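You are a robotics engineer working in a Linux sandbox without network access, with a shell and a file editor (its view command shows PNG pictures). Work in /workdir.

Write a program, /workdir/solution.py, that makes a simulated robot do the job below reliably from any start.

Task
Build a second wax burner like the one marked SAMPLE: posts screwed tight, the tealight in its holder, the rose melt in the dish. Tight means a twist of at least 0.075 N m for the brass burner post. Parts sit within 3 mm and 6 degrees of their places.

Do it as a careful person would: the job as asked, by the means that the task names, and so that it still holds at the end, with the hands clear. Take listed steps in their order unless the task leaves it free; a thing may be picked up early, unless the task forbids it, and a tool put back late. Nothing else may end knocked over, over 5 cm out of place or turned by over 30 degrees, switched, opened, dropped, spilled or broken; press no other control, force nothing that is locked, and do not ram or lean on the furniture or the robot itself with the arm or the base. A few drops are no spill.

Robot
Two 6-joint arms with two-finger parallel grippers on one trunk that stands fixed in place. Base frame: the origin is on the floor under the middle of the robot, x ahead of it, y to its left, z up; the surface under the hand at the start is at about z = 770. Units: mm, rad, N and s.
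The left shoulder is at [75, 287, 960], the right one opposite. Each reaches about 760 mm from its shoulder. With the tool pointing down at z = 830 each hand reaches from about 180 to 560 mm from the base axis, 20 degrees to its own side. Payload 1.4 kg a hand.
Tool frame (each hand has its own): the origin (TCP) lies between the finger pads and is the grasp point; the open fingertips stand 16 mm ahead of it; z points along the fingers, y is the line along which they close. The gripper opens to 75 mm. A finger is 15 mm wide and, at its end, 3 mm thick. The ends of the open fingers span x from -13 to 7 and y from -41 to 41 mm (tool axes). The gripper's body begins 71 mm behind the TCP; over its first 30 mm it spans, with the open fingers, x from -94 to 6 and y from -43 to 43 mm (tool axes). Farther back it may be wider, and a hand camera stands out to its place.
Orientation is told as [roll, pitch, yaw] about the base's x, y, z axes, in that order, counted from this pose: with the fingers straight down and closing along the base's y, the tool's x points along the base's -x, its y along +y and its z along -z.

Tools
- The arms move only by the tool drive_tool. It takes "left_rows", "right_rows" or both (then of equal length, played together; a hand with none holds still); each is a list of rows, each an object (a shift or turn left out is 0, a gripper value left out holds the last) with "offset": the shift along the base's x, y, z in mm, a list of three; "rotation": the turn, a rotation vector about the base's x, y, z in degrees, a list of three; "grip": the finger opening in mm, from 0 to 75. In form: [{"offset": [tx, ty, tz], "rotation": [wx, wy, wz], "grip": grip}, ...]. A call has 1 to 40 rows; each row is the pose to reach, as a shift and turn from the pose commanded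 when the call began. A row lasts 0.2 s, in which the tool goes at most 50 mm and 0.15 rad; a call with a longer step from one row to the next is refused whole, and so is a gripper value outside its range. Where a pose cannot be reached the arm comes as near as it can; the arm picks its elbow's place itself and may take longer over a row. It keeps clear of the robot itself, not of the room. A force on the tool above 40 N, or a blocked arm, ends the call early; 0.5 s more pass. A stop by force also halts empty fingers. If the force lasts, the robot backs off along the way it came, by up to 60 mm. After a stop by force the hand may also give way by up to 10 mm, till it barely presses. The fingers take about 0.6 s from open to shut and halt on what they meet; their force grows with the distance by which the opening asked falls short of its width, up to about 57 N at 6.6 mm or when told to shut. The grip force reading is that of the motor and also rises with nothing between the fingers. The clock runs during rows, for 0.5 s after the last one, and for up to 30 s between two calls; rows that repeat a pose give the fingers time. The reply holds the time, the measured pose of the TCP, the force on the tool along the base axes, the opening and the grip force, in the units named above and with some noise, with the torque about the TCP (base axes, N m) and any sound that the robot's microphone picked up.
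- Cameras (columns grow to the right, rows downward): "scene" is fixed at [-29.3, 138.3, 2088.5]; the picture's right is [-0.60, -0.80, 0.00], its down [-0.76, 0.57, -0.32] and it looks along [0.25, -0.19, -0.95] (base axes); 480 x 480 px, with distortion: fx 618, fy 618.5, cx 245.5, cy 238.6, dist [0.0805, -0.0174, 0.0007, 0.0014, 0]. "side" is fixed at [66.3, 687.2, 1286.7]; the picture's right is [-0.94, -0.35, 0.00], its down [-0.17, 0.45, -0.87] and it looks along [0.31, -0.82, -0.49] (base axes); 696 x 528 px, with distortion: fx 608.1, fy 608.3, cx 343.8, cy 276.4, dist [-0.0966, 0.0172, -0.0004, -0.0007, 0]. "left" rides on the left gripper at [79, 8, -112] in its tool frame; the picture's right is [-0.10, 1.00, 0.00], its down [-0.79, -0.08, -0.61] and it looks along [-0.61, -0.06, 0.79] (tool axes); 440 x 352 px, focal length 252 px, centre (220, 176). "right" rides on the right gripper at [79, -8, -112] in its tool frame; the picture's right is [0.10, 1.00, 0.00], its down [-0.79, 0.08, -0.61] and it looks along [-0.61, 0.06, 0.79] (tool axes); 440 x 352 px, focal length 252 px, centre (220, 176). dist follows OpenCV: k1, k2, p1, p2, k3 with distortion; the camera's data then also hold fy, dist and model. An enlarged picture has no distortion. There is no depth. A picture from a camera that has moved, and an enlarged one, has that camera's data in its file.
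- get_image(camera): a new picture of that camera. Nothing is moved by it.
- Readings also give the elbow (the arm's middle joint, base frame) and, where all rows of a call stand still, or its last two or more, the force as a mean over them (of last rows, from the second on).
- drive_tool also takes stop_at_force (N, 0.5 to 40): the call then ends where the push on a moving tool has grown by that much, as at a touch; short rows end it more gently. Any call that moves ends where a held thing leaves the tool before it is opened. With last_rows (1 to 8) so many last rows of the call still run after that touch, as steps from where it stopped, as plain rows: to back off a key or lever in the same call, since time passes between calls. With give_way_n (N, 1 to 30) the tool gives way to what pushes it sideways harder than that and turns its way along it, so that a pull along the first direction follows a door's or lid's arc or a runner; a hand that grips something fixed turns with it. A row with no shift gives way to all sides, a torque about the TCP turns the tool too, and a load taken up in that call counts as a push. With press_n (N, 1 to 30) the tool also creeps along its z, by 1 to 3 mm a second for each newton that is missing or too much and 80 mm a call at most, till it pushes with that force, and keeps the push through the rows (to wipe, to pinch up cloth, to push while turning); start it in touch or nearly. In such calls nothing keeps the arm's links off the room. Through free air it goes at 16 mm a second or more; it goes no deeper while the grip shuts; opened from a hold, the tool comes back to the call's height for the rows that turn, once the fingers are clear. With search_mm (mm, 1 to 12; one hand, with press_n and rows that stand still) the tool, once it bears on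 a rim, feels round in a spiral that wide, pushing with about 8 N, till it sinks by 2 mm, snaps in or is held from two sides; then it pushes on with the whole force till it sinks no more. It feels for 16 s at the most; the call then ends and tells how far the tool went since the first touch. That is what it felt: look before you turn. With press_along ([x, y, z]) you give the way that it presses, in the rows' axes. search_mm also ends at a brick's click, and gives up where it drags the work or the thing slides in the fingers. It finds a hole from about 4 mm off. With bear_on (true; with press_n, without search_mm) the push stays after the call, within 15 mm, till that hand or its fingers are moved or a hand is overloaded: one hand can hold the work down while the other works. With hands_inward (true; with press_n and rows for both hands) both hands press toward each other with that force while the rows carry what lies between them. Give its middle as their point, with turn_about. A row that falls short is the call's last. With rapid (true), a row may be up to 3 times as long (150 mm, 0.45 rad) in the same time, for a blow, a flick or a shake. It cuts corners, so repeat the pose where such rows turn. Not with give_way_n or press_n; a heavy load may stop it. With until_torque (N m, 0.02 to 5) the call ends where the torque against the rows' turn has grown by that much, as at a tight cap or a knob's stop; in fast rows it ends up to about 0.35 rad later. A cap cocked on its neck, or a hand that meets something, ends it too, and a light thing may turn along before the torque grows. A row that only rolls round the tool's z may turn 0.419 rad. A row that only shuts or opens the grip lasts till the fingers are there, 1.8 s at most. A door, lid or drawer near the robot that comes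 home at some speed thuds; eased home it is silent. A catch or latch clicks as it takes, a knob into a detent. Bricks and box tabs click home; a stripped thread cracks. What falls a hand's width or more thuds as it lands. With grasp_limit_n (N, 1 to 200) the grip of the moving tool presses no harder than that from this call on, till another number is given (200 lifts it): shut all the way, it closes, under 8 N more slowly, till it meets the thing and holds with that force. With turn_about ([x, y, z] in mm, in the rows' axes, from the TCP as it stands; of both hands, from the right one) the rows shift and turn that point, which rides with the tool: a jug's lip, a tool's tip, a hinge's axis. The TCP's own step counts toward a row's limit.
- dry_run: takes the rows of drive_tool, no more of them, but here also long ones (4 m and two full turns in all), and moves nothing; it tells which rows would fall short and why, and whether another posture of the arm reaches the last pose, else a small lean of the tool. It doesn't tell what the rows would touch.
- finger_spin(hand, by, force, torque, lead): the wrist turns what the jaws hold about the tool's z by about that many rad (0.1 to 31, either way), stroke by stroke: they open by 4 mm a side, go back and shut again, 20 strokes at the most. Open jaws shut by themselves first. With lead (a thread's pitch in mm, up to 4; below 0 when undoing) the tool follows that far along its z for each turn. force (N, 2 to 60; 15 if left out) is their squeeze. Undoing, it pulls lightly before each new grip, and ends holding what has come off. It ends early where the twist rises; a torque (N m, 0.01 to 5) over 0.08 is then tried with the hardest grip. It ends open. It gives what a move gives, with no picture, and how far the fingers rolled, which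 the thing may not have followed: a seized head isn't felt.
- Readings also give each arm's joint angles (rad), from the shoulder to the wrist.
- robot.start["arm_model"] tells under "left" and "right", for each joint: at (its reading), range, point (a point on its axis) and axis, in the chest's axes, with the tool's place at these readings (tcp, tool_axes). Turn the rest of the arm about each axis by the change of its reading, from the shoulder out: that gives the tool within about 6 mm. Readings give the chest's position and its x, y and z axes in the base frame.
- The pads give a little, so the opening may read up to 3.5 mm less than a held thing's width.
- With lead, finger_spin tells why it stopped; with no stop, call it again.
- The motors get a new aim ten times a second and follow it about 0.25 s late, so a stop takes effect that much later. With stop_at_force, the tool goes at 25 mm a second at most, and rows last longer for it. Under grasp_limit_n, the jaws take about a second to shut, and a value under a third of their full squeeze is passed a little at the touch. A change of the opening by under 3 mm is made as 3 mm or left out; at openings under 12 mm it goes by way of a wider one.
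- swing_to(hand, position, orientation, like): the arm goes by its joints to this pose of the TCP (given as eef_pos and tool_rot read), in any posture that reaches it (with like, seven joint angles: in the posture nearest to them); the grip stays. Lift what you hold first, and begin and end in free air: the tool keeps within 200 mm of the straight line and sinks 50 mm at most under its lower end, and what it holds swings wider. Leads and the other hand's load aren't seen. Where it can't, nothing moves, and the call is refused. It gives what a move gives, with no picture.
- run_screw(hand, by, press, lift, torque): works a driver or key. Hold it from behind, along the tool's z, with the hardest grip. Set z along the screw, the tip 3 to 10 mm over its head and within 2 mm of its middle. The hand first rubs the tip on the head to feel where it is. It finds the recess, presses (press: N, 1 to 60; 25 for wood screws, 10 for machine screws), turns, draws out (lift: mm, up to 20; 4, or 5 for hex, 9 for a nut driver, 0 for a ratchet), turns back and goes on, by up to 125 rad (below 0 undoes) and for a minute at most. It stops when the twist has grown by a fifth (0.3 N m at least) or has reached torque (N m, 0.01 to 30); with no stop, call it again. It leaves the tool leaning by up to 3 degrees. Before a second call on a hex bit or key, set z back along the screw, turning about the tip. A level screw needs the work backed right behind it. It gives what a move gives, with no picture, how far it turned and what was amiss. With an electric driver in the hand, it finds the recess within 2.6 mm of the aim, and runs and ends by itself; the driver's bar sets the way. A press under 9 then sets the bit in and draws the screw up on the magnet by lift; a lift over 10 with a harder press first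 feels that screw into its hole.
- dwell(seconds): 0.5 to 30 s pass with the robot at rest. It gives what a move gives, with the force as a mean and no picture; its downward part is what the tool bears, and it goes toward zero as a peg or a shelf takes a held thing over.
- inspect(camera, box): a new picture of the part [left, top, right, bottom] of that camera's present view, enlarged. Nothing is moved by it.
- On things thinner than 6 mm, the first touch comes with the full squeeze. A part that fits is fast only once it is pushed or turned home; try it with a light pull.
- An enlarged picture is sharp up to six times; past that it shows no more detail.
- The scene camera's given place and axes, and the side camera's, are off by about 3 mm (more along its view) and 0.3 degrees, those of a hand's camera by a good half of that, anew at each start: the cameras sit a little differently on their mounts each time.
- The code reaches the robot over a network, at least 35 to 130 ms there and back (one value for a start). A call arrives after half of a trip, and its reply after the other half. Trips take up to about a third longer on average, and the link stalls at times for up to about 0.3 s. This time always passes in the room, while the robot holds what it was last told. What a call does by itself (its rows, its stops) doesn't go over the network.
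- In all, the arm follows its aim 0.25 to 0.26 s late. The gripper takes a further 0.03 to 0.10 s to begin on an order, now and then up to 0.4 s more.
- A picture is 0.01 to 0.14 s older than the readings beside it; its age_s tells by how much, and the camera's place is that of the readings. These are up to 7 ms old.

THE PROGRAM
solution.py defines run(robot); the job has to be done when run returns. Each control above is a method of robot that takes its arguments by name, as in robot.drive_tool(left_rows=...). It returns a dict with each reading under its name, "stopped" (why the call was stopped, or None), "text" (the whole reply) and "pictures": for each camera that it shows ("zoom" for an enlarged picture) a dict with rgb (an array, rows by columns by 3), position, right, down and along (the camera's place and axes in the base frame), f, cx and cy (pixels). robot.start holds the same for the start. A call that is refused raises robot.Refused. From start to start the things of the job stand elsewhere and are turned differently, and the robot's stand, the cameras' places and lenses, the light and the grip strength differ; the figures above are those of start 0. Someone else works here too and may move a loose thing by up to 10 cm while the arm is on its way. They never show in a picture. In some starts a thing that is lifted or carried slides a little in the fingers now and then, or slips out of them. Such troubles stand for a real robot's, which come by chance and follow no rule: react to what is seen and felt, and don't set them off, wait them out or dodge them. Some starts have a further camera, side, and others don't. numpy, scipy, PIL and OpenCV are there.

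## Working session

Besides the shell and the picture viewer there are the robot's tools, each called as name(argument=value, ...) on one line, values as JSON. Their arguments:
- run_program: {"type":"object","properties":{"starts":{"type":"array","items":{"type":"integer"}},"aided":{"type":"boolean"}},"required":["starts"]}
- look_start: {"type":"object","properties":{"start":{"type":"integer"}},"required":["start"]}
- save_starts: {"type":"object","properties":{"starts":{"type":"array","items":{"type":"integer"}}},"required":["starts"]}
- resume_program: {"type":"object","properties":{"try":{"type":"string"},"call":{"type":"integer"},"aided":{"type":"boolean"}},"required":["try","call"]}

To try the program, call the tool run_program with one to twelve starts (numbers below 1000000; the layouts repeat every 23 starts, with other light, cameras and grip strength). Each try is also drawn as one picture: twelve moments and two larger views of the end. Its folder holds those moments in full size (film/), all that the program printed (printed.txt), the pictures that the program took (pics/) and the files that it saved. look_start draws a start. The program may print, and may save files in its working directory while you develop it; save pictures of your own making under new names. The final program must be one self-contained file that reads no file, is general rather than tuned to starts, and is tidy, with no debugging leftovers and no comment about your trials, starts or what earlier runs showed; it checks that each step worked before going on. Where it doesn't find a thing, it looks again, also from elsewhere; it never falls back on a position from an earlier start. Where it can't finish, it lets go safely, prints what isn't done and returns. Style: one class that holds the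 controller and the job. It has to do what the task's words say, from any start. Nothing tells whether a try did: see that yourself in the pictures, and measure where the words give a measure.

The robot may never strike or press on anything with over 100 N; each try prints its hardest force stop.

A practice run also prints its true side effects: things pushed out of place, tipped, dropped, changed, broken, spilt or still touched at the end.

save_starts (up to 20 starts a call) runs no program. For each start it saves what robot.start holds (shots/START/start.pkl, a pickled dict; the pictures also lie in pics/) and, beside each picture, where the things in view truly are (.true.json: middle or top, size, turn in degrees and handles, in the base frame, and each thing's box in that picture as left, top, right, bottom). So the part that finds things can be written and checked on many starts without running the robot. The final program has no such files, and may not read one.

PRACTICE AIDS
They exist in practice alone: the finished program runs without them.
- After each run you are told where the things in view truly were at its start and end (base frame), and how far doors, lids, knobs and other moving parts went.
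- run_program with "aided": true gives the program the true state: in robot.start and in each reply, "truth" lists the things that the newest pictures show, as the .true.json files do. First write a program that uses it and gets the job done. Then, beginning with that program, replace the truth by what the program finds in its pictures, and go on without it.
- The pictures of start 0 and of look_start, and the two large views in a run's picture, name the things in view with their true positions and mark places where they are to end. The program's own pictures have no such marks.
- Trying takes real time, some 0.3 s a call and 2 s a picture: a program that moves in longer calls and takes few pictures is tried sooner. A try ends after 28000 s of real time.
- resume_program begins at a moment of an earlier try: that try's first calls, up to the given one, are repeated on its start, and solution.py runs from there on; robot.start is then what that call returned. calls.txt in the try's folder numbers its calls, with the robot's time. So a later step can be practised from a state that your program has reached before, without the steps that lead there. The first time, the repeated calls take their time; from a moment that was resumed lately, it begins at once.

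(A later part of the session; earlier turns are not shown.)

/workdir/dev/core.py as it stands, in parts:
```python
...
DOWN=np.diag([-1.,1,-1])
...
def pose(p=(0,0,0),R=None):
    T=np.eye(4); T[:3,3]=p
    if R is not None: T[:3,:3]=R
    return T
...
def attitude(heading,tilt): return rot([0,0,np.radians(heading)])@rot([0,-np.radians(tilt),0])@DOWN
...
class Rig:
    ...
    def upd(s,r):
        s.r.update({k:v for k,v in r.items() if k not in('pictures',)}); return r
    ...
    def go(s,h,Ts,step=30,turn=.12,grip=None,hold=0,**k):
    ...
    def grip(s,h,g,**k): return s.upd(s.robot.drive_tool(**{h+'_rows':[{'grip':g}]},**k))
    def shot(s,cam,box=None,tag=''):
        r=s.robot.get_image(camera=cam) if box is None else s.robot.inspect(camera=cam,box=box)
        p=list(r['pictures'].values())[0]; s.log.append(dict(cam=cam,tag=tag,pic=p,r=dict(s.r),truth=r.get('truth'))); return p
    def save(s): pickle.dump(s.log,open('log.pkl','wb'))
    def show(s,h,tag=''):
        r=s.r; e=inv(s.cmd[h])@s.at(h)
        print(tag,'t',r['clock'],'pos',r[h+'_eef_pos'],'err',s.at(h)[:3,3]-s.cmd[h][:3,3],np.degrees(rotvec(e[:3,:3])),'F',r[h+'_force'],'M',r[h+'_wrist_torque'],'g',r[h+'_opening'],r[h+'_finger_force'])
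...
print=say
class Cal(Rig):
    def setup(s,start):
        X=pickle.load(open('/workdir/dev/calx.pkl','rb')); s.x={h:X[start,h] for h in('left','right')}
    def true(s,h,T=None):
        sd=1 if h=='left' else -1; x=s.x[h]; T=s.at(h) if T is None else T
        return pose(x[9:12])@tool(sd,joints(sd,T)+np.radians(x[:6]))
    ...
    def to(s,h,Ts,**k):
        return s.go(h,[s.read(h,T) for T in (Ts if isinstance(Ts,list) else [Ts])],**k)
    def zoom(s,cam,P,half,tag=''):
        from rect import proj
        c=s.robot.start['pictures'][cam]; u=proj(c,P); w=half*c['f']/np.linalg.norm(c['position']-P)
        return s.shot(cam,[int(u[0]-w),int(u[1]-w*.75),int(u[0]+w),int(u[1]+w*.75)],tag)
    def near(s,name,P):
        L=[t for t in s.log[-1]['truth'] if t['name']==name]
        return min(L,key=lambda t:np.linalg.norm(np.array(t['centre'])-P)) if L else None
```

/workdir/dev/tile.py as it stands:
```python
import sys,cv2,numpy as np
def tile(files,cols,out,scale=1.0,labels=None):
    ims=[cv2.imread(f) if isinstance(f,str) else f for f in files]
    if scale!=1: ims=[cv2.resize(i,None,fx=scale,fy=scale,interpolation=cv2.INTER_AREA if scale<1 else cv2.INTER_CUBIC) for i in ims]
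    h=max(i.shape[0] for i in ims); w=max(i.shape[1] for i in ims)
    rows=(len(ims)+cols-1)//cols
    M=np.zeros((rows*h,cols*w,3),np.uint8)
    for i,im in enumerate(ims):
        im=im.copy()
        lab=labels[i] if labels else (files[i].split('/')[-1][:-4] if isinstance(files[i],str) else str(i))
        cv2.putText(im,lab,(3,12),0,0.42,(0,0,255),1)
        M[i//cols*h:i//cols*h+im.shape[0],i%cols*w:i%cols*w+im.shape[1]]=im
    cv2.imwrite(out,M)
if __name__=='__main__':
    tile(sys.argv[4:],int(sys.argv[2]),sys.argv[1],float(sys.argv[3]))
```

```bash
cd /workdir; dev/lg runs/008_start22 | grep -v "^grip" | cut -c1-170;  dev/lg runs/008_start22 | grep "^grip" | head -5
```

```text
turn 0 t 50.0 pos [386.2, 57.3, 874.9] err [-0.49 -2.77 -1.48] [ 0.11 -0.68 0.71] F [-2.5, -0.7, 0] M [0.06, -0.01, 0] g 14.2 22.4
<post [385, 65, 842], yaw: 83, tilt: 0, ft: [794, 890]} <base [409, 25, 784], yaw: -89, tilt: 0, ft: [770, 799]}
turn 1 t 63.0 pos [386.2, 57.4, 875] err [-0.2 -3.27 -1.38] [ 0.14 -0.62 0.5 ] F [-1.4, -0.4, -0.3] M [-0.07, -0.08, 0.05] g 14.2 21.3
<post [385, 65, 841], yaw: -39, tilt: 0, ft: [793, 889]} <base [409, 25, 784], yaw: -89, tilt: 0, ft: [770, 799]}
turn 2 t 76.0 pos [386, 57.4, 874.9] err [-0.4 -3.27 -1.48] [ 0.14 -0.67 0.5 ] F [-2.2, -0.8, 0.7] M [0.05, -0.07, 0.01] g 14.2 21.6
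<post [385, 65, 841], yaw: -160, tilt: 0, ft: [793, 889]} <base [409, 25, 784], yaw: -89, tilt: 0, ft: [770, 799]}
turn 3 t 89.1 pos [386.2, 57.7, 876.4] err [-0.2 -2.97 0.02] [ 0.12 -0.56 0.44] F [4.9, -3.6, 1.3] M [0.02, 0.06, -0.03] g 14.2 22.5
<post [385, 65, 841], yaw: 79, tilt: 0, ft: [793, 889]} <base [409, 25, 784], yaw: -89, tilt: 0, ft: [770, 799]}
turn 4 t 102.0 pos [386.2, 57.5, 876.3] err [-0.2 -3.17 -0.08] [ 0.16 -0.67 0.55] F [-1.8, 0.5, -0.2] M [-0.02, -0.15, 0] g 14.2 22.9
<post [385, 65, 840], yaw: -43, tilt: 0, ft: [792, 888]} <base [409, 25, 784], yaw: -89, tilt: 0, ft: [770, 799]}
turn 5 t 115.2 pos [386.3, 57.4, 876] err [-0.1 -3.27 -0.38] [ 0.04 -0.67 0.55] F [-7.5, 2.3, -0.3] M [-0.02, -0.21, 0.06] g 14.2 20.7
<post [385, 65, 840], yaw: -164, tilt: 0, ft: [792, 888]} <base [409, 25, 784], yaw: -89, tilt: 0, ft: [770, 799]}
turn 6 t 128.4 pos [386, 57.7, 875.2] err [-0.4 -2.97 -1.18] [-0.1 -0.67 0.34] F [-1.2, -1.4, 0.3] M [0.05, 0.03, 0.04] g 14.2 23.0
<post [385, 65, 840], yaw: 76, tilt: 0, ft: [792, 888]} <base [409, 25, 784], yaw: -89, tilt: 0, ft: [770, 799]}
turn 7 t 141.2 pos [386, 57.6, 875.4] err [-0.4 -3.07 -0.98] [ 0.04 -0.56 0.55] F [-2.3, 0.1, -0.4] M [-0.07, -0.14, 0.06] g 14.2 21.6
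<post [385, 65, 839], yaw: -44, tilt: 0, ft: [791, 887]} <base [409, 25, 784], yaw: -89, tilt: 0, ft: [770, 799]}
turn 8 t 154.6 pos [386.3, 58, 875.1] err [-0.1 -2.67 -1.28] [-0.08 -0.5 0.23] F [-1.6, -1.3, 1.9] M [0.06, 0, 0.08] g 14.2 21.0
<post [385, 65, 839], yaw: -164, tilt: 0, ft: [791, 887]} <base [409, 25, 784], yaw: -89, tilt: 0, ft: [770, 799]}
turn 9 t 167.6 pos [386.4, 58, 875.5] err [ 0. -2.67 -0.88] [ 0.07 -0.79 0.34] F [-5.5, 2.5, 0] M [0.02, -0.15, 0.09] g 14.2 20.2
<post [385, 65, 839], yaw: 76, tilt: 0, ft: [791, 887]} <base [409, 25, 785], yaw: -89, tilt: 0, ft: [770, 799]}
turn 10 t 180.8 pos [386, 58.2, 876] err [-0.4 -2.47 -0.38] [-0.03 -0.27 0.07] F [-0.6, -1, -0.4] M [-0.04, -0.04, 0.04] g 14.2 22.0
<post [385, 65, 838], yaw: -44, tilt: 0, ft: [790, 886]} <base [409, 25, 784], yaw: -89, tilt: 0, ft: [770, 799]}
turn 11 t 193.7 pos [388.9, 59.3, 875.7] err [ 2.5 -1.37 -0.68] [-0.88 -0.44 -0.78] F [-1.1, -0.1, -1.2] M [-0.01, 0.07, 0.13] g 14.2 21.5
<post [389, 66, 838], yaw: -70, tilt: 0, ft: [790, 886]} <base [408, 24, 784], yaw: -95, tilt: 0, ft: [770, 799]}
STOP stopped in row 17 (left hand): the held thing left the tool; the commanded pose is now the measured one
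turn 12 t 205.9 pos [397.5, 49, 879.9] err [0. 0. 0.] [0. 0. 0.] F [0.4, 0.4, -1.2] M [-0.01, -0.04, -0.02] g 0.0 22.2
<post [389, 67, 838], yaw: -71, tilt: 0, ft: [790, 886]} <base [407, 25, 784], yaw: -96, tilt: 0, ft: [770, 799]}
turn 13 t 220.2 pos [391.7, 61.5, 875.7] err [ 1.26 -1.21 -0.67] [-0.93 -0.15 -0.78] F [1.6, -2.7, 0.4] M [0.02, 0.13, 0.16] g 14.2 22.2
<post [391, 67, 838], yaw: -98, tilt: 0, ft: [790, 886]} <base [389, 22, 785], yaw: -123, tilt: 0, ft: [770, 799]}
grip t 44.9 pos [387.5, 61.9, 874.6] err [ 1.77 1.67 -1.13] [-0.67 -0.21 0.61] F [-2.1, 3, -0.5] M [-0.11, 0, -0.05] g 14.2 22.4
grip t 58.0 pos [388, 63, 875.2] err [ 2.57 2.17 -0.53] [-0.71 -0.21 0.34] F [5.4, -4.1, 0.6] M [0.12, 0.05, 0.01] g 14.2 20.9
grip t 70.9 pos [387.3, 62.3, 874.8] err [ 1.87 1.47 -0.93] [-0.75 -0.15 0.72] F [-4.1, 3.3, 0.4] M [-0.1, -0.06, 0.01] g 14.2 21.5
grip t 83.9 pos [386.9, 62, 875.7] err [ 1.47 1.17 -0.03] [-0.52 -0.21 0.72] F [-2, 2.1, 1.1] M [-0.12, -0.07, 0.01] g 14.2 22.1
grip t 97.0 pos [388.2, 63.4, 876.1] err [2.77 2.57 0.37] [-0.57 -0.33 0.56] F [-3.1, 3.3, 0.7] M [0.03, -0.07, 0.03] g 14.2 23.2
```

```bash
cd /workdir; cat > solution.py <<'E'
import sys; sys.path.append('/workdir/dev')
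from core import *
def run(robot):
    g=Cal(robot); g.setup(22); h='left'
    g.go('right',pose([260,-420,990],DOWN))
    stud=np.array([385.3,64.4,793.5]); R=attitude(-10,30); tip=np.array([3,0,16.])
    at=lambda P,R=R:pose(P-R@tip,R)
    g.to(h,at(stud+[0,0,40]),grip=24)
    for i in range(6):
        g.upd(robot.dwell(seconds=.5)); g.show(h,'settle')
    g.to(h,at(stud+[0,0,10]),step=10,hold=1); g.show(h,'above')
    g.to(h,at(stud+[0,0,-15]),step=3,stop_at_force=3); g.show(h,'touch'); print(g.true(h)@np.r_[tip,1]); g.zoom('side',stud,40)
    g.to(h,at(stud),hold=1); g.show(h,'at'); print(g.true(h)@np.r_[tip,1]);g.zoom('side',stud,40); g.shot(h)
    g.grip(h,0,grasp_limit_n=200); g.show(h,'grip'); g.zoom('side',stud,40); print(g.near('slate burner base',stud))
    for d,a in (((-20,10),-10),((-40,20),-10),((-60,30),-10),((-60,30),-30),((-40,0),-30),((0,-30),-30),((60,-30),-10),((90,-30),-10)):
        g.to(h,at(stud+[*d,0],attitude(a,30)),step=5,turn=.05,hold=1); g.show(h,f'drag {d} {a}'); g.shot(h); print(g.near('slate burner base',stud))
    g.grip(h,24); g.to(h,at(stud+[40,-30,80]))
    g.save()
E
```

```text
(no output)
```

run_program(starts=[22], aided=true)

```text
start 22: the program ran to its end; ended at 43 s after 34 calls; force stops 0; side effects: none; picture: runs/009_start22/film.png
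truly, at the start (base frame, mm): slate burner base middle [409.0, 25.0, 784.0], turned -89.0 degrees; tealight holder middle [330.0, -137.0, 777.0], turned 51.0 degrees; tealight middle [302.0, -26.0, 778.0], turned -57.0 degrees; wooden burner ring middle [407.0, -271.0, 776.0], turned -110.0 degrees; melting dish middle [465.0, -132.0, 782.0], turned 86.0 degrees; wax rose melt middle [364.0, 219.0, 787.0], turned -137.0 degrees; brass burner post middle [447.0, 268.0, 824.0], turned -88.0 degrees; brass burner post middle [448.0, 213.0, 824.0], turned -88.0 degrees; brass burner post middle [450.0, 158.0, 824.0], turned -88.0 degrees; post block middle [448.0, 213.0, 781.0], turned -88.0 degrees; small candle box middle [618.0, 90.0, 1147.0], turned -92.0 degrees; small candle box middle [628.0, 370.0, 1147.0], turned -90.0 degrees; sample wax burner middle [632.0, -180.0, 846.0], turned -90.0 degrees
truly, at the end (base frame, mm): slate burner base middle [417.0, 7.0, 784.0], turned -164.0 degrees; tealight holder middle [330.0, -137.0, 777.0], turned 51.0 degrees; tealight middle [302.0, -26.0, 778.0], turned -57.0 degrees; wooden burner ring middle [407.0, -271.0, 776.0], turned -110.0 degrees; melting dish middle [465.0, -132.0, 782.0], turned 86.0 degrees; wax rose melt middle [364.0, 219.0, 787.0], turned -137.0 degrees; brass burner post middle [447.0, 268.0, 824.0], turned -88.0 degrees; brass burner post middle [448.0, 213.0, 824.0], turned -88.0 degrees; brass burner post middle [450.0, 158.0, 824.0], turned -88.0 degrees; post block middle [448.0, 213.0, 781.0], turned -88.0 degrees; measuring jug middle [414.0, -533.0, 830.0], turned 70.0 degrees; sample wax burner middle [632.0, -180.0, 846.0], turned -90.0 degrees; small candle box middle [618.0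, 90.0, 1147.0], turned -92.0 degrees; small candle box middle [628.0, 190.0, 1147.0], turned -95.0 degrees; six-petal silicone mould middle [628.0, -350.0, 1119.0], turned 90.0 degrees; top hutch drawer middle [427.0, -250.0, 604.0], slid to 0.0 (shut 0.0, open 368.0)
truly, parts that move: top hutch drawer slides from 0 (shut) to 368 (open) mm: 0 at the start, 0 to 0 on the way, 0 at the end; left hutch door turns from 0 (shut) to 108 (open) degrees: 0 at the start, 0 to 0 on the way, 0 at the end
```

```bash
cd /workdir; dev/lg runs/009_start22; cd runs/009_start22/pics; python3 /workdir/dev/tile.py /workdir/dev/t.png 3 0.6 *zoom.png
```

```text
settle t 8.0 pos [379.7, 62.6, 852.3] err [-1.31 1.73 0.11] [-0.04 0.15 -0.02] F [-0.7, 1.3, 0.9] M [0.02, 0.03, 0.01] g 23.8 0.0
settle t 9.1 pos [379.7, 62.6, 852.3] err [-1.31 1.73 0.11] [-0.04 0.15 -0.02] F [-1, 0.1, -1.1] M [-0.01, 0.04, -0.03] g 23.8 0.0
settle t 10.3 pos [379.7, 62.5, 852.3] err [-1.31 1.63 0.11] [-0.04 0.15 -0.02] F [-0.7, 1.1, -0.3] M [0, 0.04, 0.01] g 23.8 0.1
settle t 11.4 pos [379.7, 62.5, 852.3] err [-1.31 1.63 0.11] [-0.04 0.15 -0.02] F [-0.3, 1, 0.3] M [0.03, 0.02, -0.03] g 23.8 0.1
settle t 12.6 pos [379.7, 62.5, 852.3] err [-1.31 1.63 0.11] [-0.04 0.1 -0.02] F [-0.8, 1.2, -0.4] M [-0.01, -0.01, -0.03] g 23.8 0.0
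settle t 13.7 pos [379.8, 62.5, 852.3] err [-1.21 1.63 0.11] [-0.04 0.1 -0.02] F [-1.4, 0.7, 0.2] M [-0.01, 0.01, -0.03] g 23.8 0.1
above t 15.3 pos [381.9, 60.4, 824.2] err [ 0.75 -0.35 2.23] [ 0.13 -0.14 -0.11] F [-0.4, 0.6, 0.3] M [-0.01, 0.01, 0] g 23.8 0.0
STOP stopped in row 7 (left hand): the force on the tool changed by as much as was asked; the commanded pose now lies on the rows line, as far along as the tool got
touch t 17.3 pos [380.5, 61.1, 810.3] err [0. 0. 0.] [0. 0. 0.] F [0.2, 0.3, 0.3] M [-0.01, 0, 0.01] g 23.8 0.1
[384.56 64.81 791.92 1. ]
at t 18.5 pos [380.7, 61.3, 810.6] err [-0.5 0.58 -1.29] [-0.16 0.27 -0.02] F [-1, 0.3, -0.8] M [-0.01, 0.01, -0.01] g 23.8 0.0
[384.74 65.04 792.21 1. ]
grip t 20.0 pos [381.2, 60.2, 810.7] err [ 0. -0.52 -1.19] [ 0.01 0.09 -0.12] F [-0.2, -1.2, -0.2] M [-0.05, 0.03, -0.01] g 4.9 56.9
<base [409, 25, 784], yaw: -89, tilt: 0, ft: [770, 799]}
drag (-20, 10) -10 t 22.0 pos [367.3, 66.8, 810.9] err [ 6.16 -3.75 -0.99] [ 0.4 -1.26 -0.57] F [2.5, -1.4, 0.1] M [0.01, -0.01, 0.01] g 4.9 57.3
<base [397, 33, 784], yaw: -87, tilt: 0, ft: [770, 799]}
drag (-40, 20) -10 t 24.0 pos [346.5, 76.9, 810.7] err [ 5.44 -3.49 -1.21] [ 0.17 -1.17 -0.67] F [2, -1.1, 0.4] M [-0.01, -0.04, 0.04] g 4.9 56.5
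<base [378, 44, 785], yaw: -85, tilt: 0, ft: [770, 799]}
drag (-60, 30) -10 t 26.0 pos [325.8, 87.2, 810.8] err [ 4.85 -3.03 -1.13] [ 0.15 -1.02 -0.52] F [2.9, -1, -0.5] M [-0.02, -0.06, 0] g 4.9 57.0
<base [358, 55, 785], yaw: -84, tilt: 0, ft: [770, 799]}
drag (-60, 30) -30 t 28.6 pos [325.9, 92, 811] err [ 3.92 -0.17 -1.37] [-0.85 -0.29 -0.73] F [1.7, -1.6, -0.2] M [-0.08, -0.04, 0.08] g 4.9 56.8
<base [356, 57, 785], yaw: -85, tilt: 0, ft: [770, 799]}
drag (-40, 0) -30 t 31.2 pos [326.4, 88.2, 810.4] err [-15.41 25.99 -1.87] [-2.94 5.58 0.43] F [-5.8, 8.3, 10.2] M [-0.14, 0.1, 0.03] g 4.9 57.0
<base [356, 57, 784], yaw: -85, tilt: 0, ft: [770, 799]}
drag (0, -30) -30 t 34.2 pos [329.8, 86.2, 809.6] err [-52.02 53.7 -2.62] [-4.07 15.36 1.6 ] F [-10.8, 10.4, 17.8] M [-0.06, 0.22, 0.06] g 4.9 56.8
<base [356, 57, 784], yaw: -85, tilt: 0, ft: [770, 799]}
drag (60, -30) -10 t 37.6 pos [420.7, 44, 810.7] err [-20.52 12.76 -1.18] [-1.26 4.9 2. ] F [-3.4, 2.9, 5] M [0.03, 0.23, -0.06] g 4.9 56.9
<base [399, 9, 784], yaw: -147, tilt: 0, ft: [770, 799]}
drag (90, -30) -10 t 40.0 pos [451.4, 37.1, 811] err [-19.9 5.55 -0.91] [-0.25 4.51 1.33] F [-3.5, 1.4, 2.6] M [0.03, 0.15, -0.05] g 4.9 57.1
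<base [417, 7, 784], yaw: -164, tilt: 0, ft: [770, 799]}
```

```bash
cd /workdir; ls; ls dev runs; cat dev/core.py; cat solution.py
```

```text
dev
pics
runs
shots
solution.py
start0
dev:
__pycache__
cal.pkl
cal.py
cal2.pkl
calx.pkl
core.py
fit1.py
fit2.py
kin.py
lay.py
lay2.py
lg
m_left.png
m_scene.png
m_side.png
meas.py
mont.py
ov.py
reach.py
reach2.py
rect.py
t.png
t.py
tile.py

runs:
003_start2
004_start0
005_start2
006_start12
006_start22
007_start22
008_start22
009_start22
import numpy as np, cv2, pickle
from types import SimpleNamespace as NS
from scipy.spatial.transform import Rotation
from scipy.ndimage import map_coordinates
np.set_printoptions(precision=2,suppress=True,linewidth=170)
DOWN=np.diag([-1.,1,-1])
def rot(v): return cv2.Rodrigues(np.asarray(v,float))[0]
def rotvec(R): return Rotation.from_matrix(R).as_rotvec()
def pose(p=(0,0,0),R=None):
    T=np.eye(4); T[:3,3]=p
    if R is not None: T[:3,:3]=R
    return T
def inv(T): return pose(-T[:3,:3].T@T[:3,3],T[:3,:3].T)
def carry(T,P): return np.asarray(P,float)@T[:3,:3].T+T[:3,3]
def attitude(heading,tilt): return rot([0,0,np.radians(heading)])@rot([0,-np.radians(tilt),0])@DOWN
def read_pose(r,h): return pose(r[h+'_eef_pos'],Rotation.from_euler('xyz',r[h+'_tool_rot']).as_matrix()@DOWN)
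def cam_pose(p):
    u,_,v=np.linalg.svd(np.array([p['right'],p['down'],p['along']]).T)
    return pose(p['position'],u@v)
class Rig:
    def __init__(s,robot):
        s.robot=robot; s.r=dict(robot.start); s.cmd={h:read_pose(s.r,h) for h in('left','right')}; s.log=[]
    def upd(s,r):
        s.r.update({k:v for k,v in r.items() if k not in('pictures',)}); return r
    def at(s,h): return read_pose(s.r,h)
    def go(s,h,Ts,step=30,turn=.12,grip=None,hold=0,**k):
        if not isinstance(Ts,list): Ts=[Ts]
        path=[]; A=s.cmd[h]
        for B in Ts:
            d=B[:3,3]-A[:3,3]; w=rotvec(B[:3,:3]@A[:3,:3].T); n=max(1,int(np.ceil(max(np.linalg.norm(d)/step,np.linalg.norm(w)/turn))))
            path+=[pose(A[:3,3]+d*i/n,rot(w*i/n)@A[:3,:3]) for i in range(1,n+1)]; A=B
        path+=[path[-1]]*hold
        while path:
            part,path=path[:40],path[40:]; A=s.cmd[h]
            rows=[dict(offset=(B[:3,3]-A[:3,3]).tolist(),rotation=np.degrees(rotvec(B[:3,:3]@A[:3,:3].T)).tolist(),**({} if grip is None else {'grip':grip})) for B in part]
            r=s.upd(s.robot.drive_tool(**{h+'_rows':rows},**k)); s.cmd[h]=part[-1]
            if r['stopped']:
                print('STOP',r['stopped']); s.cmd[h]=s.at(h); break
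        return r
    def grip(s,h,g,**k): return s.upd(s.robot.drive_tool(**{h+'_rows':[{'grip':g}]},**k))
    def shot(s,cam,box=None,tag=''):
        r=s.robot.get_image(camera=cam) if box is None else s.robot.inspect(camera=cam,box=box)
        p=list(r['pictures'].values())[0]; s.log.append(dict(cam=cam,tag=tag,pic=p,r=dict(s.r),truth=r.get('truth'))); return p
    def save(s): pickle.dump(s.log,open('log.pkl','wb'))
    def show(s,h,tag=''):
        r=s.r; e=inv(s.cmd[h])@s.at(h)
        print(tag,'t',r['clock'],'pos',r[h+'_eef_pos'],'err',s.at(h)[:3,3]-s.cmd[h][:3,3],np.degrees(rotvec(e[:3,:3])),'F',r[h+'_force'],'M',r[h+'_wrist_torque'],'g',r[h+'_opening'],r[h+'_finger_force'])
def truth(r,name): return [t for t in r['truth'] if t['name']==name]
def joints(side,T):
    R=T[:3,:3]; W=carry(T,[-44,0,-166.3]); S=np.array([60,300*side,960.]); d=W-S
    a=np.arctan2(d[1],d[0]); u=np.array([np.cos(a),np.sin(a),0]); v=np.array([-u[1],u[0],0]); z=R[:,2]
    k=z-v*(z@v); k/=np.linalg.norm(k); out=np.cross(k,v)
    J5=W-74*k; r=(J5-S)@u-20; h=J5[2]-S[2]; L1,L2=264,np.hypot(245,60); D=np.hypot(r,h)
    if D>L1+L2: return None
    e=np.arctan2(h,r)+np.arccos((L1*L1+D*D-L2*L2)/(2*L1*D))
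    f=np.arctan2(h-L1*np.sin(e),r-L1*np.cos(e))-np.arctan2(60,245)
    return np.array([a,np.pi/2-e,e-f,f-np.arctan2(k[2],k@u),np.arcsin(z@v),np.arctan2(-(R[:,1]@out),-(R[:,0]@out))])
def tool(side,q):
    T=pose([60,300*side,960],rot([0,0,q[0]]))@pose([20,0,0],rot([0,q[1],0]))@pose([0,0,264],rot([0,q[2]-np.pi/2,0]))
    T=T@pose([245,0,60],rot([0,q[3]-np.pi/2,0]))@pose([0,0,-74],rot([q[4],0,0]))@pose(R=rot([0,0,q[5]]))
    return T@pose([-44,0,-166.3],DOWN)
import builtins
def say(*a):
    with open('log.txt','a') as f: builtins.print(*a,file=f)
print=say
class Cal(Rig):
    def setup(s,start):
        X=pickle.load(open('/workdir/dev/calx.pkl','rb')); s.x={h:X[start,h] for h in('left','right')}
    def true(s,h,T=None):
        sd=1 if h=='left' else -1; x=s.x[h]; T=s.at(h) if T is None else T
        return pose(x[9:12])@tool(sd,joints(sd,T)+np.radians(x[:6]))
    def read(s,h,T):
        sd=1 if h=='left' else -1; x=s.x[h]
        return tool(sd,joints(sd,pose(-x[9:12])@T)-np.radians(x[:6]))
    def to(s,h,Ts,**k):
        return s.go(h,[s.read(h,T) for T in (Ts if isinstance(Ts,list) else [Ts])],**k)
    def zoom(s,cam,P,half,tag=''):
        from rect import proj
        c=s.robot.start['pictures'][cam]; u=proj(c,P); w=half*c['f']/np.linalg.norm(c['position']-P)
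        return s.shot(cam,[int(u[0]-w),int(u[1]-w*.75),int(u[0]+w),int(u[1]+w*.75)],tag)
    def near(s,name,P):
        L=[t for t in s.log[-1]['truth'] if t['name']==name]
        return min(L,key=lambda t:np.linalg.norm(np.array(t['centre'])-P)) if L else None
import sys; sys.path.append('/workdir/dev')
from core import *
def run(robot):
    g=Cal(robot); g.setup(22); h='left'
    g.go('right',pose([260,-420,990],DOWN))
    stud=np.array([385.3,64.4,793.5]); R=attitude(-10,30); tip=np.array([3,0,16.])
    at=lambda P,R=R:pose(P-R@tip,R)
    g.to(h,at(stud+[0,0,40]),grip=24)
    for i in range(6):
        g.upd(robot.dwell(seconds=.5)); g.show(h,'settle')
    g.to(h,at(stud+[0,0,10]),step=10,hold=1); g.show(h,'above')
    g.to(h,at(stud+[0,0,-15]),step=3,stop_at_force=3); g.show(h,'touch'); print(g.true(h)@np.r_[tip,1]); g.zoom('side',stud,40)
    g.to(h,at(stud),hold=1); g.show(h,'at'); print(g.true(h)@np.r_[tip,1]);g.zoom('side',stud,40); g.shot(h)
    g.grip(h,0,grasp_limit_n=200); g.show(h,'grip'); g.zoom('side',stud,40); print(g.near('slate burner base',stud))
    for d,a in (((-20,10),-10),((-40,20),-10),((-60,30),-10),((-60,30),-30),((-40,0),-30),((0,-30),-30),((60,-30),-10),((90,-30),-10)):
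        g.to(h,at(stud+[*d,0],attitude(a,30)),step=5,turn=.05,hold=1); g.show(h,f'drag {d} {a}'); g.shot(h); print(g.near('slate burner base',stud))
    g.grip(h,24); g.to(h,at(stud+[40,-30,80]))
    g.save()
```

View /workdir/start0/pics/000_scene.png

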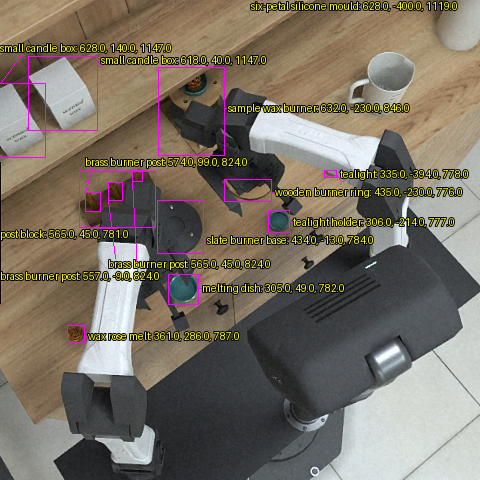

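View /workdir/start0/pics/000_side.png

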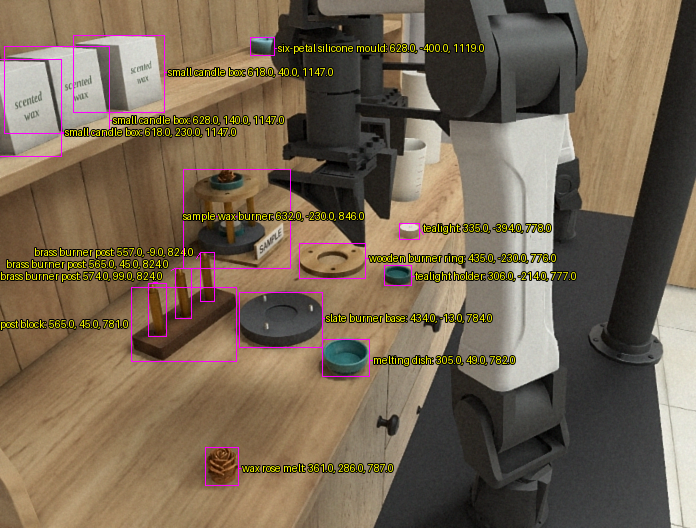

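```bash
cd /workdir; cat dev/fit2.py; echo ------; cat dev/cal.py; echo -----; cat dev/reach.py; echo ----; cat dev/reach2.py; echo ----; cat dev/rect.py; cat dev/lg; cat dev/tile.py
```

```text
from fit1 import *
SH={'slate burner base':dict(rims=[(0,0,19,64),(0,0,1.5,64)],walls=[],solids=[(0,0,26,64,1.5,19)]),
'wooden burner ring':dict(rims=[(0,0,11,60),(0,0,0,60),(0,0,0,27.6)]+[(x,y,11,4.5) for x,y in ST],walls=[],solids=[(0,0,27.6,60,0,11)]),
'tealight holder':dict(rims=[(0,0,13.8,24),(0,0,0,24)],walls=[],solids=[(0,0,-1,24,0,13.8)]),
'tealight':dict(rims=[(0,0,16,19)],walls=[],solids=[]),
'melting dish':dict(rims=[(0,0,23.8,31),(0,0,24,28.3)],walls=[],solids=[]),
'brass burner post':dict(rims=[],walls=[(0,0,7.5,20,83)],solids=[(0,0,-1,7.5,0,85)])}
def world(th,O):
    S=dict(rims=[],walls=[],solids=[])
    for t in th:
        if t['name'] not in SH: continue
        T=inv(O)@pose([*t['centre'][:2],t['foot_top_z'][0]],rot([0,0,np.radians(t['yaw'])])); dz=T[2,3]
        for k,L in SH[t['name']].items():
            for c in L:
                x,y,_=carry(T,[c[0],c[1],0])
                S[k].append((x,y,c[2]+dz,c[3]) if k=='rims' else (x,y,c[2],c[3]+dz,c[4]+dz) if k=='walls' else (x,y,c[2],c[3],c[4]+dz,c[5]+dz))
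    return S
if __name__=='__main__':
    C=pickle.load(open('dev/cal.pkl','rb')); i=0; ims=[]
    for run in ('006_start12','006_start22'):
        L=pickle.load(open(f'runs/{run}/log.pkl','rb'))
        th={t['name']+str(t['centre']):t for e in L for t in e['truth']}.values()
        for e in L:
            c=C[i]; i+=1; p=e['pic']; B=c['B']; S=world(th,B); mask=finger_mask(p,c['Tc'],75,3)
            grp=[d for d in C if d['run']==run and d['h']==c['h']]
            dp=np.median([d['true'][:3,3]-d['read'][:3,3] for d in grp],0); dr=np.median([rotvec(d['true'][:3,:3]@d['read'][:3,:3].T) for d in grp],0)
            best=None
            for true in (c['true'],pose(c['read'][:3,3]+dp,rot(dr)@c['read'][:3,:3])):
                T=inv(true@c['Tc'])@B; im=[]
                T,q,r,P=fit(p,mask,S,T,widths=(8,8,6,4,3,2,1.5,1.5),draw=im)
                if best is None or q>best[1]: best=(T,q,im[0])
            c['true']=B@inv(best[0])@inv(c['Tc']); c['qual']=best[1]; ims.append(best[2])
    print(np.round([c['qual'] for c in C],2))
    pickle.dump(C,open('dev/cal2.pkl','wb'))
    tile([ims[i] for i in(0,5,30,35)],2,'dev/t.png',.9)
------
from core import *
from scipy.optimize import least_squares
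C=pickle.load(open('dev/cal2.pkl','rb'))
def grav(sd,q):
    r2=264*np.sin(q[1]); f=np.pi/2-q[1]-q[2]; r3=245*np.cos(f)-60*np.sin(f); r4=np.cos(f-q[3])
    return np.array([0,(r2*2.7+r3*1.8+r4*150)/100,(r3*1.8+r4*150)/100,r4*1.5,np.sin(q[4]),0])
out={}
for run,s in (('006_start12',12),('006_start22',22)):
  st=pickle.load(open(f'shots/{s}/start.pkl','rb'))
  for h,sd in(('left',1),('right',-1)):
    Tc=inv(read_pose(st,h))@cam_pose(st['pictures'][h]); print(Tc[:3,3])
    G=[c for c in C if c['run']==run and c['h']==h and c['qual']>.55]
    for c in G:
        c['qq']=joints(sd,c['read']@c['Tc']@inv(Tc)); c['g']=grav(sd,c['qq']); c['cam']=c['true']@c['Tc']
    for name,idx in (('off+mountpos',range(9)),('+basexyz',list(range(9))+[12,13,14]),('+mount rot',range(15)),('+sag',list(range(9))+list(range(19,23))),('all',range(24))):
        idx=list(idx)
        def res(x):
            y=np.zeros(24); y[idx]=x; R=[]
            for c in G:
                T=pose(y[12:15],rot(np.radians(y[15:18])/10))@tool(sd,c['qq']+np.radians(y[:6]+y[18:24]*c['g']/10))@pose(y[6:9],rot(np.radians(y[9:12])))
                true=c['cam']@inv(Tc); piv=carry(inv(true),c['B'][:3,3])
                R.append(np.r_[carry(T,piv)-carry(true,piv),3*np.degrees(rotvec(T[:3,:3]@true[:3,:3].T))])
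            return np.r_[np.ravel(R),x*.1]
        r=least_squares(res,np.zeros(len(idx)),loss='soft_l1'); R=r.fun[:-len(idx)].reshape(-1,6)/[1,1,1,3,3,3]
        print(run,h,name,'mad',np.median(abs(R),0)*1.48,'\n     x',r.x)
        if name=='+basexyz': out[s,h]=r.x
pickle.dump(out,open('dev/calx.pkl','wb'))
-----
import numpy as np,pickle,json,glob
from kin import *
def toolR(psi,th):
    psi,th=np.radians(psi),np.radians(th)
    return rot([0,0,psi])@rot([0,-th,0])@np.diag([-1.,1,-1])
LO=np.array([-2.58,-1.535,0.035,-1.535,0.035,-2.059]); HI=np.array([3.0,2.059,3.054,1.535,3.106,2.059])
def ik(side,p,R):
    # side +1 left, -1 right
    W=p+R@[-44,0,-166.3]; S=np.array([60,300*side,960.]); d=W-S
    a=np.arctan2(d[1],d[0]); u=np.array([np.cos(a),np.sin(a),0]); v=np.array([-u[1],u[0],0]); z=R[:,2]
    k=z-v*(z@v); k/=np.linalg.norm(k)      # wrist link direction
    out=np.cross(k,v)                       # j6 motor direction
    J5=W-74*k; r=(J5-S)@u-20; h=J5[2]-S[2]; L1,L2=264,np.hypot(245,60); D=np.hypot(r,h)
    if D>L1+L2: return None
    e=np.arctan2(h,r)+np.arccos((L1*L1+D*D-L2*L2)/(2*L1*D))
    E=S+u*(20+L1*np.cos(e))+[0,0,L1*np.sin(e)]
    f=np.arctan2(J5[2]-E[2],(J5-E)@u)-np.arctan2(60,245)
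    q2=np.pi/2-e; q4=np.pi/2-f-q2; kp=np.arctan2(k[2],k@u); q5=-kp+f
    q6=np.pi/2+side*np.arcsin(z@v)
    q7=side*np.arctan2(-(R[:,1]@out),-(R[:,0]@out))
    return np.array([-side*a,q2,q4,q5,q6,q7]),E,J5,W,out,v
if __name__=='__main__':
    st=pickle.load(open('shots/0/start.pkl','rb'))
    for h,sd in (('left',1),('right',-1)):
        q=np.array([.5,.8,0,.9,1.0,1.2,.7]); T=fk(st['arm_model'][h],q); print(ik(sd,T[:3,3],T[:3,:3])[0].round(3))
----
from reach import *
HUTCH={1:50,5:50,10:50,17:50,21:50,13:150}
def things(s):
    th={}
    for f in glob.glob(f'shots/{s}/pics/*.true.json'):
        for t in json.load(open(f))['things']:
            if 'size' in t: th[(t['name'],tuple(t['centre']))]=t
    return list(th.values())
def clear(sd,p,R,edge):
    r=ik(sd,p,R)
    if r is None: return -99
    q,E,J5,W,out,v=r
    if (q<LO+[0,0,.12,.06,.06,.06]).any() or (q>HI-.06).any(): return -99
    pts=[(J5+v*20,36),(J5-v*20,36),(W+out*62,38),((W+J5)/2+out*45,30),(W,33)]+[(J5+(E-J5)*t,36) for t in (.2,.4)]
    c=99
    for P,rad in pts:
        dx=edge-P[0]; dz=1088-P[2]
        d=np.hypot(max(dx,0),max(dz,0))-rad
        c=min(c,d)
    return c
def runs(ok,ps):
    best=(0,0,0); st=None
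    for i,o in enumerate(list(ok)+[False]):
        if o and st is None: st=i
        if not o and st is not None:
            if i-st>best[0]: best=(i-st,ps[st],ps[i-1])
            st=None
    return best[2]-best[1],best[1],best[2]
if __name__=='__main__':
  ps=np.arange(-170,171,5)
  for s in range(23):
    T=things(s); b=[t for t in T if 'base' in t['name']][0]; edge=540+HUTCH.get(s,0)
    for k in range(3):
        a=np.radians(b['yaw']+90+120*k); p=np.array([b['centre'][0]+46*np.cos(a),b['centre'][1]+46*np.sin(a),860])
        line=f'{s:2d} {p[0]:4.0f},{p[1]:4.0f} '
        for sd in (1,-1):
            line+=' | '+' '.join('%3d'%runs([clear(sd,p,toolR(ps_,th),edge)>15 for ps_ in ps],ps)[0] for th in (0,15,25,35,45,55))
        print(line)
----
import pickle,numpy as np,cv2
from tile import tile
def proj(c,P):
    d=np.asarray(P,float)-c['position']; z=d@c['along']
    x=(d@c['right'])/z; y=(d@c['down'])/z
    if 'dist' in c:
        k1,k2,p1,p2,k3=c['dist']; r2=x*x+y*y; g=1+r2*(k1+r2*(k2+r2*k3))
        x,y=x*g+2*p1*x*y+p2*(r2+2*x*x), y*g+p1*(r2+2*y*y)+2*p2*x*y
    return np.stack([c['cx']+c['f']*x,c['cy']+c.get('fy',c['f'])*y],-1)
def rect(c,z,xs,ys):
    X,Y=np.meshgrid(xs,ys,indexing='ij'); uv=proj(c,np.stack([X,Y,np.full_like(X,z)],-1)).astype(np.float32)
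    return cv2.remap(c['rgb'][:,:,::-1],uv[...,0]-.5,uv[...,1]-.5,cv2.INTER_CUBIC)
if __name__=='__main__':
    ims=[]
    for s,z in ((8,1107),(8,770),(9,1107),(9,770)):
        c=pickle.load(open(f'shots/{s}/start.pkl','rb'))['pictures']['scene']
        xs=np.arange(800,200,-1.5); ys=np.arange(650,-650,-1.5)
        im=rect(c,z,xs,ys).copy()
        for x in range(250,800,50):
            r=int((800-x)/1.5); cv2.line(im,(0,r),(25,r),(0,0,255),1); cv2.line(im,(420,r),(440,r),(0,0,255),1); cv2.putText(im,str(x),(28,r+4),0,.35,(0,0,255),1)
        for y in range(-600,601,100):
            r=int((650-y)/1.5); cv2.line(im,(r,390),(r,400),(0,0,255),1); cv2.putText(im,str(y),(r-10,388),0,.35,(0,0,255),1)
        ims.append(im)
    tile(ims,2,'dev/t.png')
#!/bin/bash
# show the log of a run, compactly
sed -E "s/\{'name': '([a-z]+ )*([a-z]+)', 'centre': /<\2 /g; s/'size': \[[^]]*\], //g; s/'foot_top_z'/ft/g; s/, 'box': \[[^]]*\]//g; s/\.0([],])/\1/g; s/'//g; s/  +/ /g" $1/log.txt
import sys,cv2,numpy as np
def tile(files,cols,out,scale=1.0,labels=None):
    ims=[cv2.imread(f) if isinstance(f,str) else f for f in files]
    if scale!=1: ims=[cv2.resize(i,None,fx=scale,fy=scale,interpolation=cv2.INTER_AREA if scale<1 else cv2.INTER_CUBIC) for i in ims]
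    h=max(i.shape[0] for i in ims); w=max(i.shape[1] for i in ims)
    rows=(len(ims)+cols-1)//cols
    M=np.zeros((rows*h,cols*w,3),np.uint8)
    for i,im in enumerate(ims):
        im=im.copy()
        lab=labels[i] if labels else (files[i].split('/')[-1][:-4] if isinstance(files[i],str) else str(i))
        cv2.putText(im,lab,(3,12),0,0.42,(0,0,255),1)
        M[i//cols*h:i//cols*h+im.shape[0],i%cols*w:i%cols*w+im.shape[1]]=im
    cv2.imwrite(out,M)
if __name__=='__main__':
    tile(sys.argv[4:],int(sys.argv[2]),sys.argv[1],float(sys.argv[3]))
```

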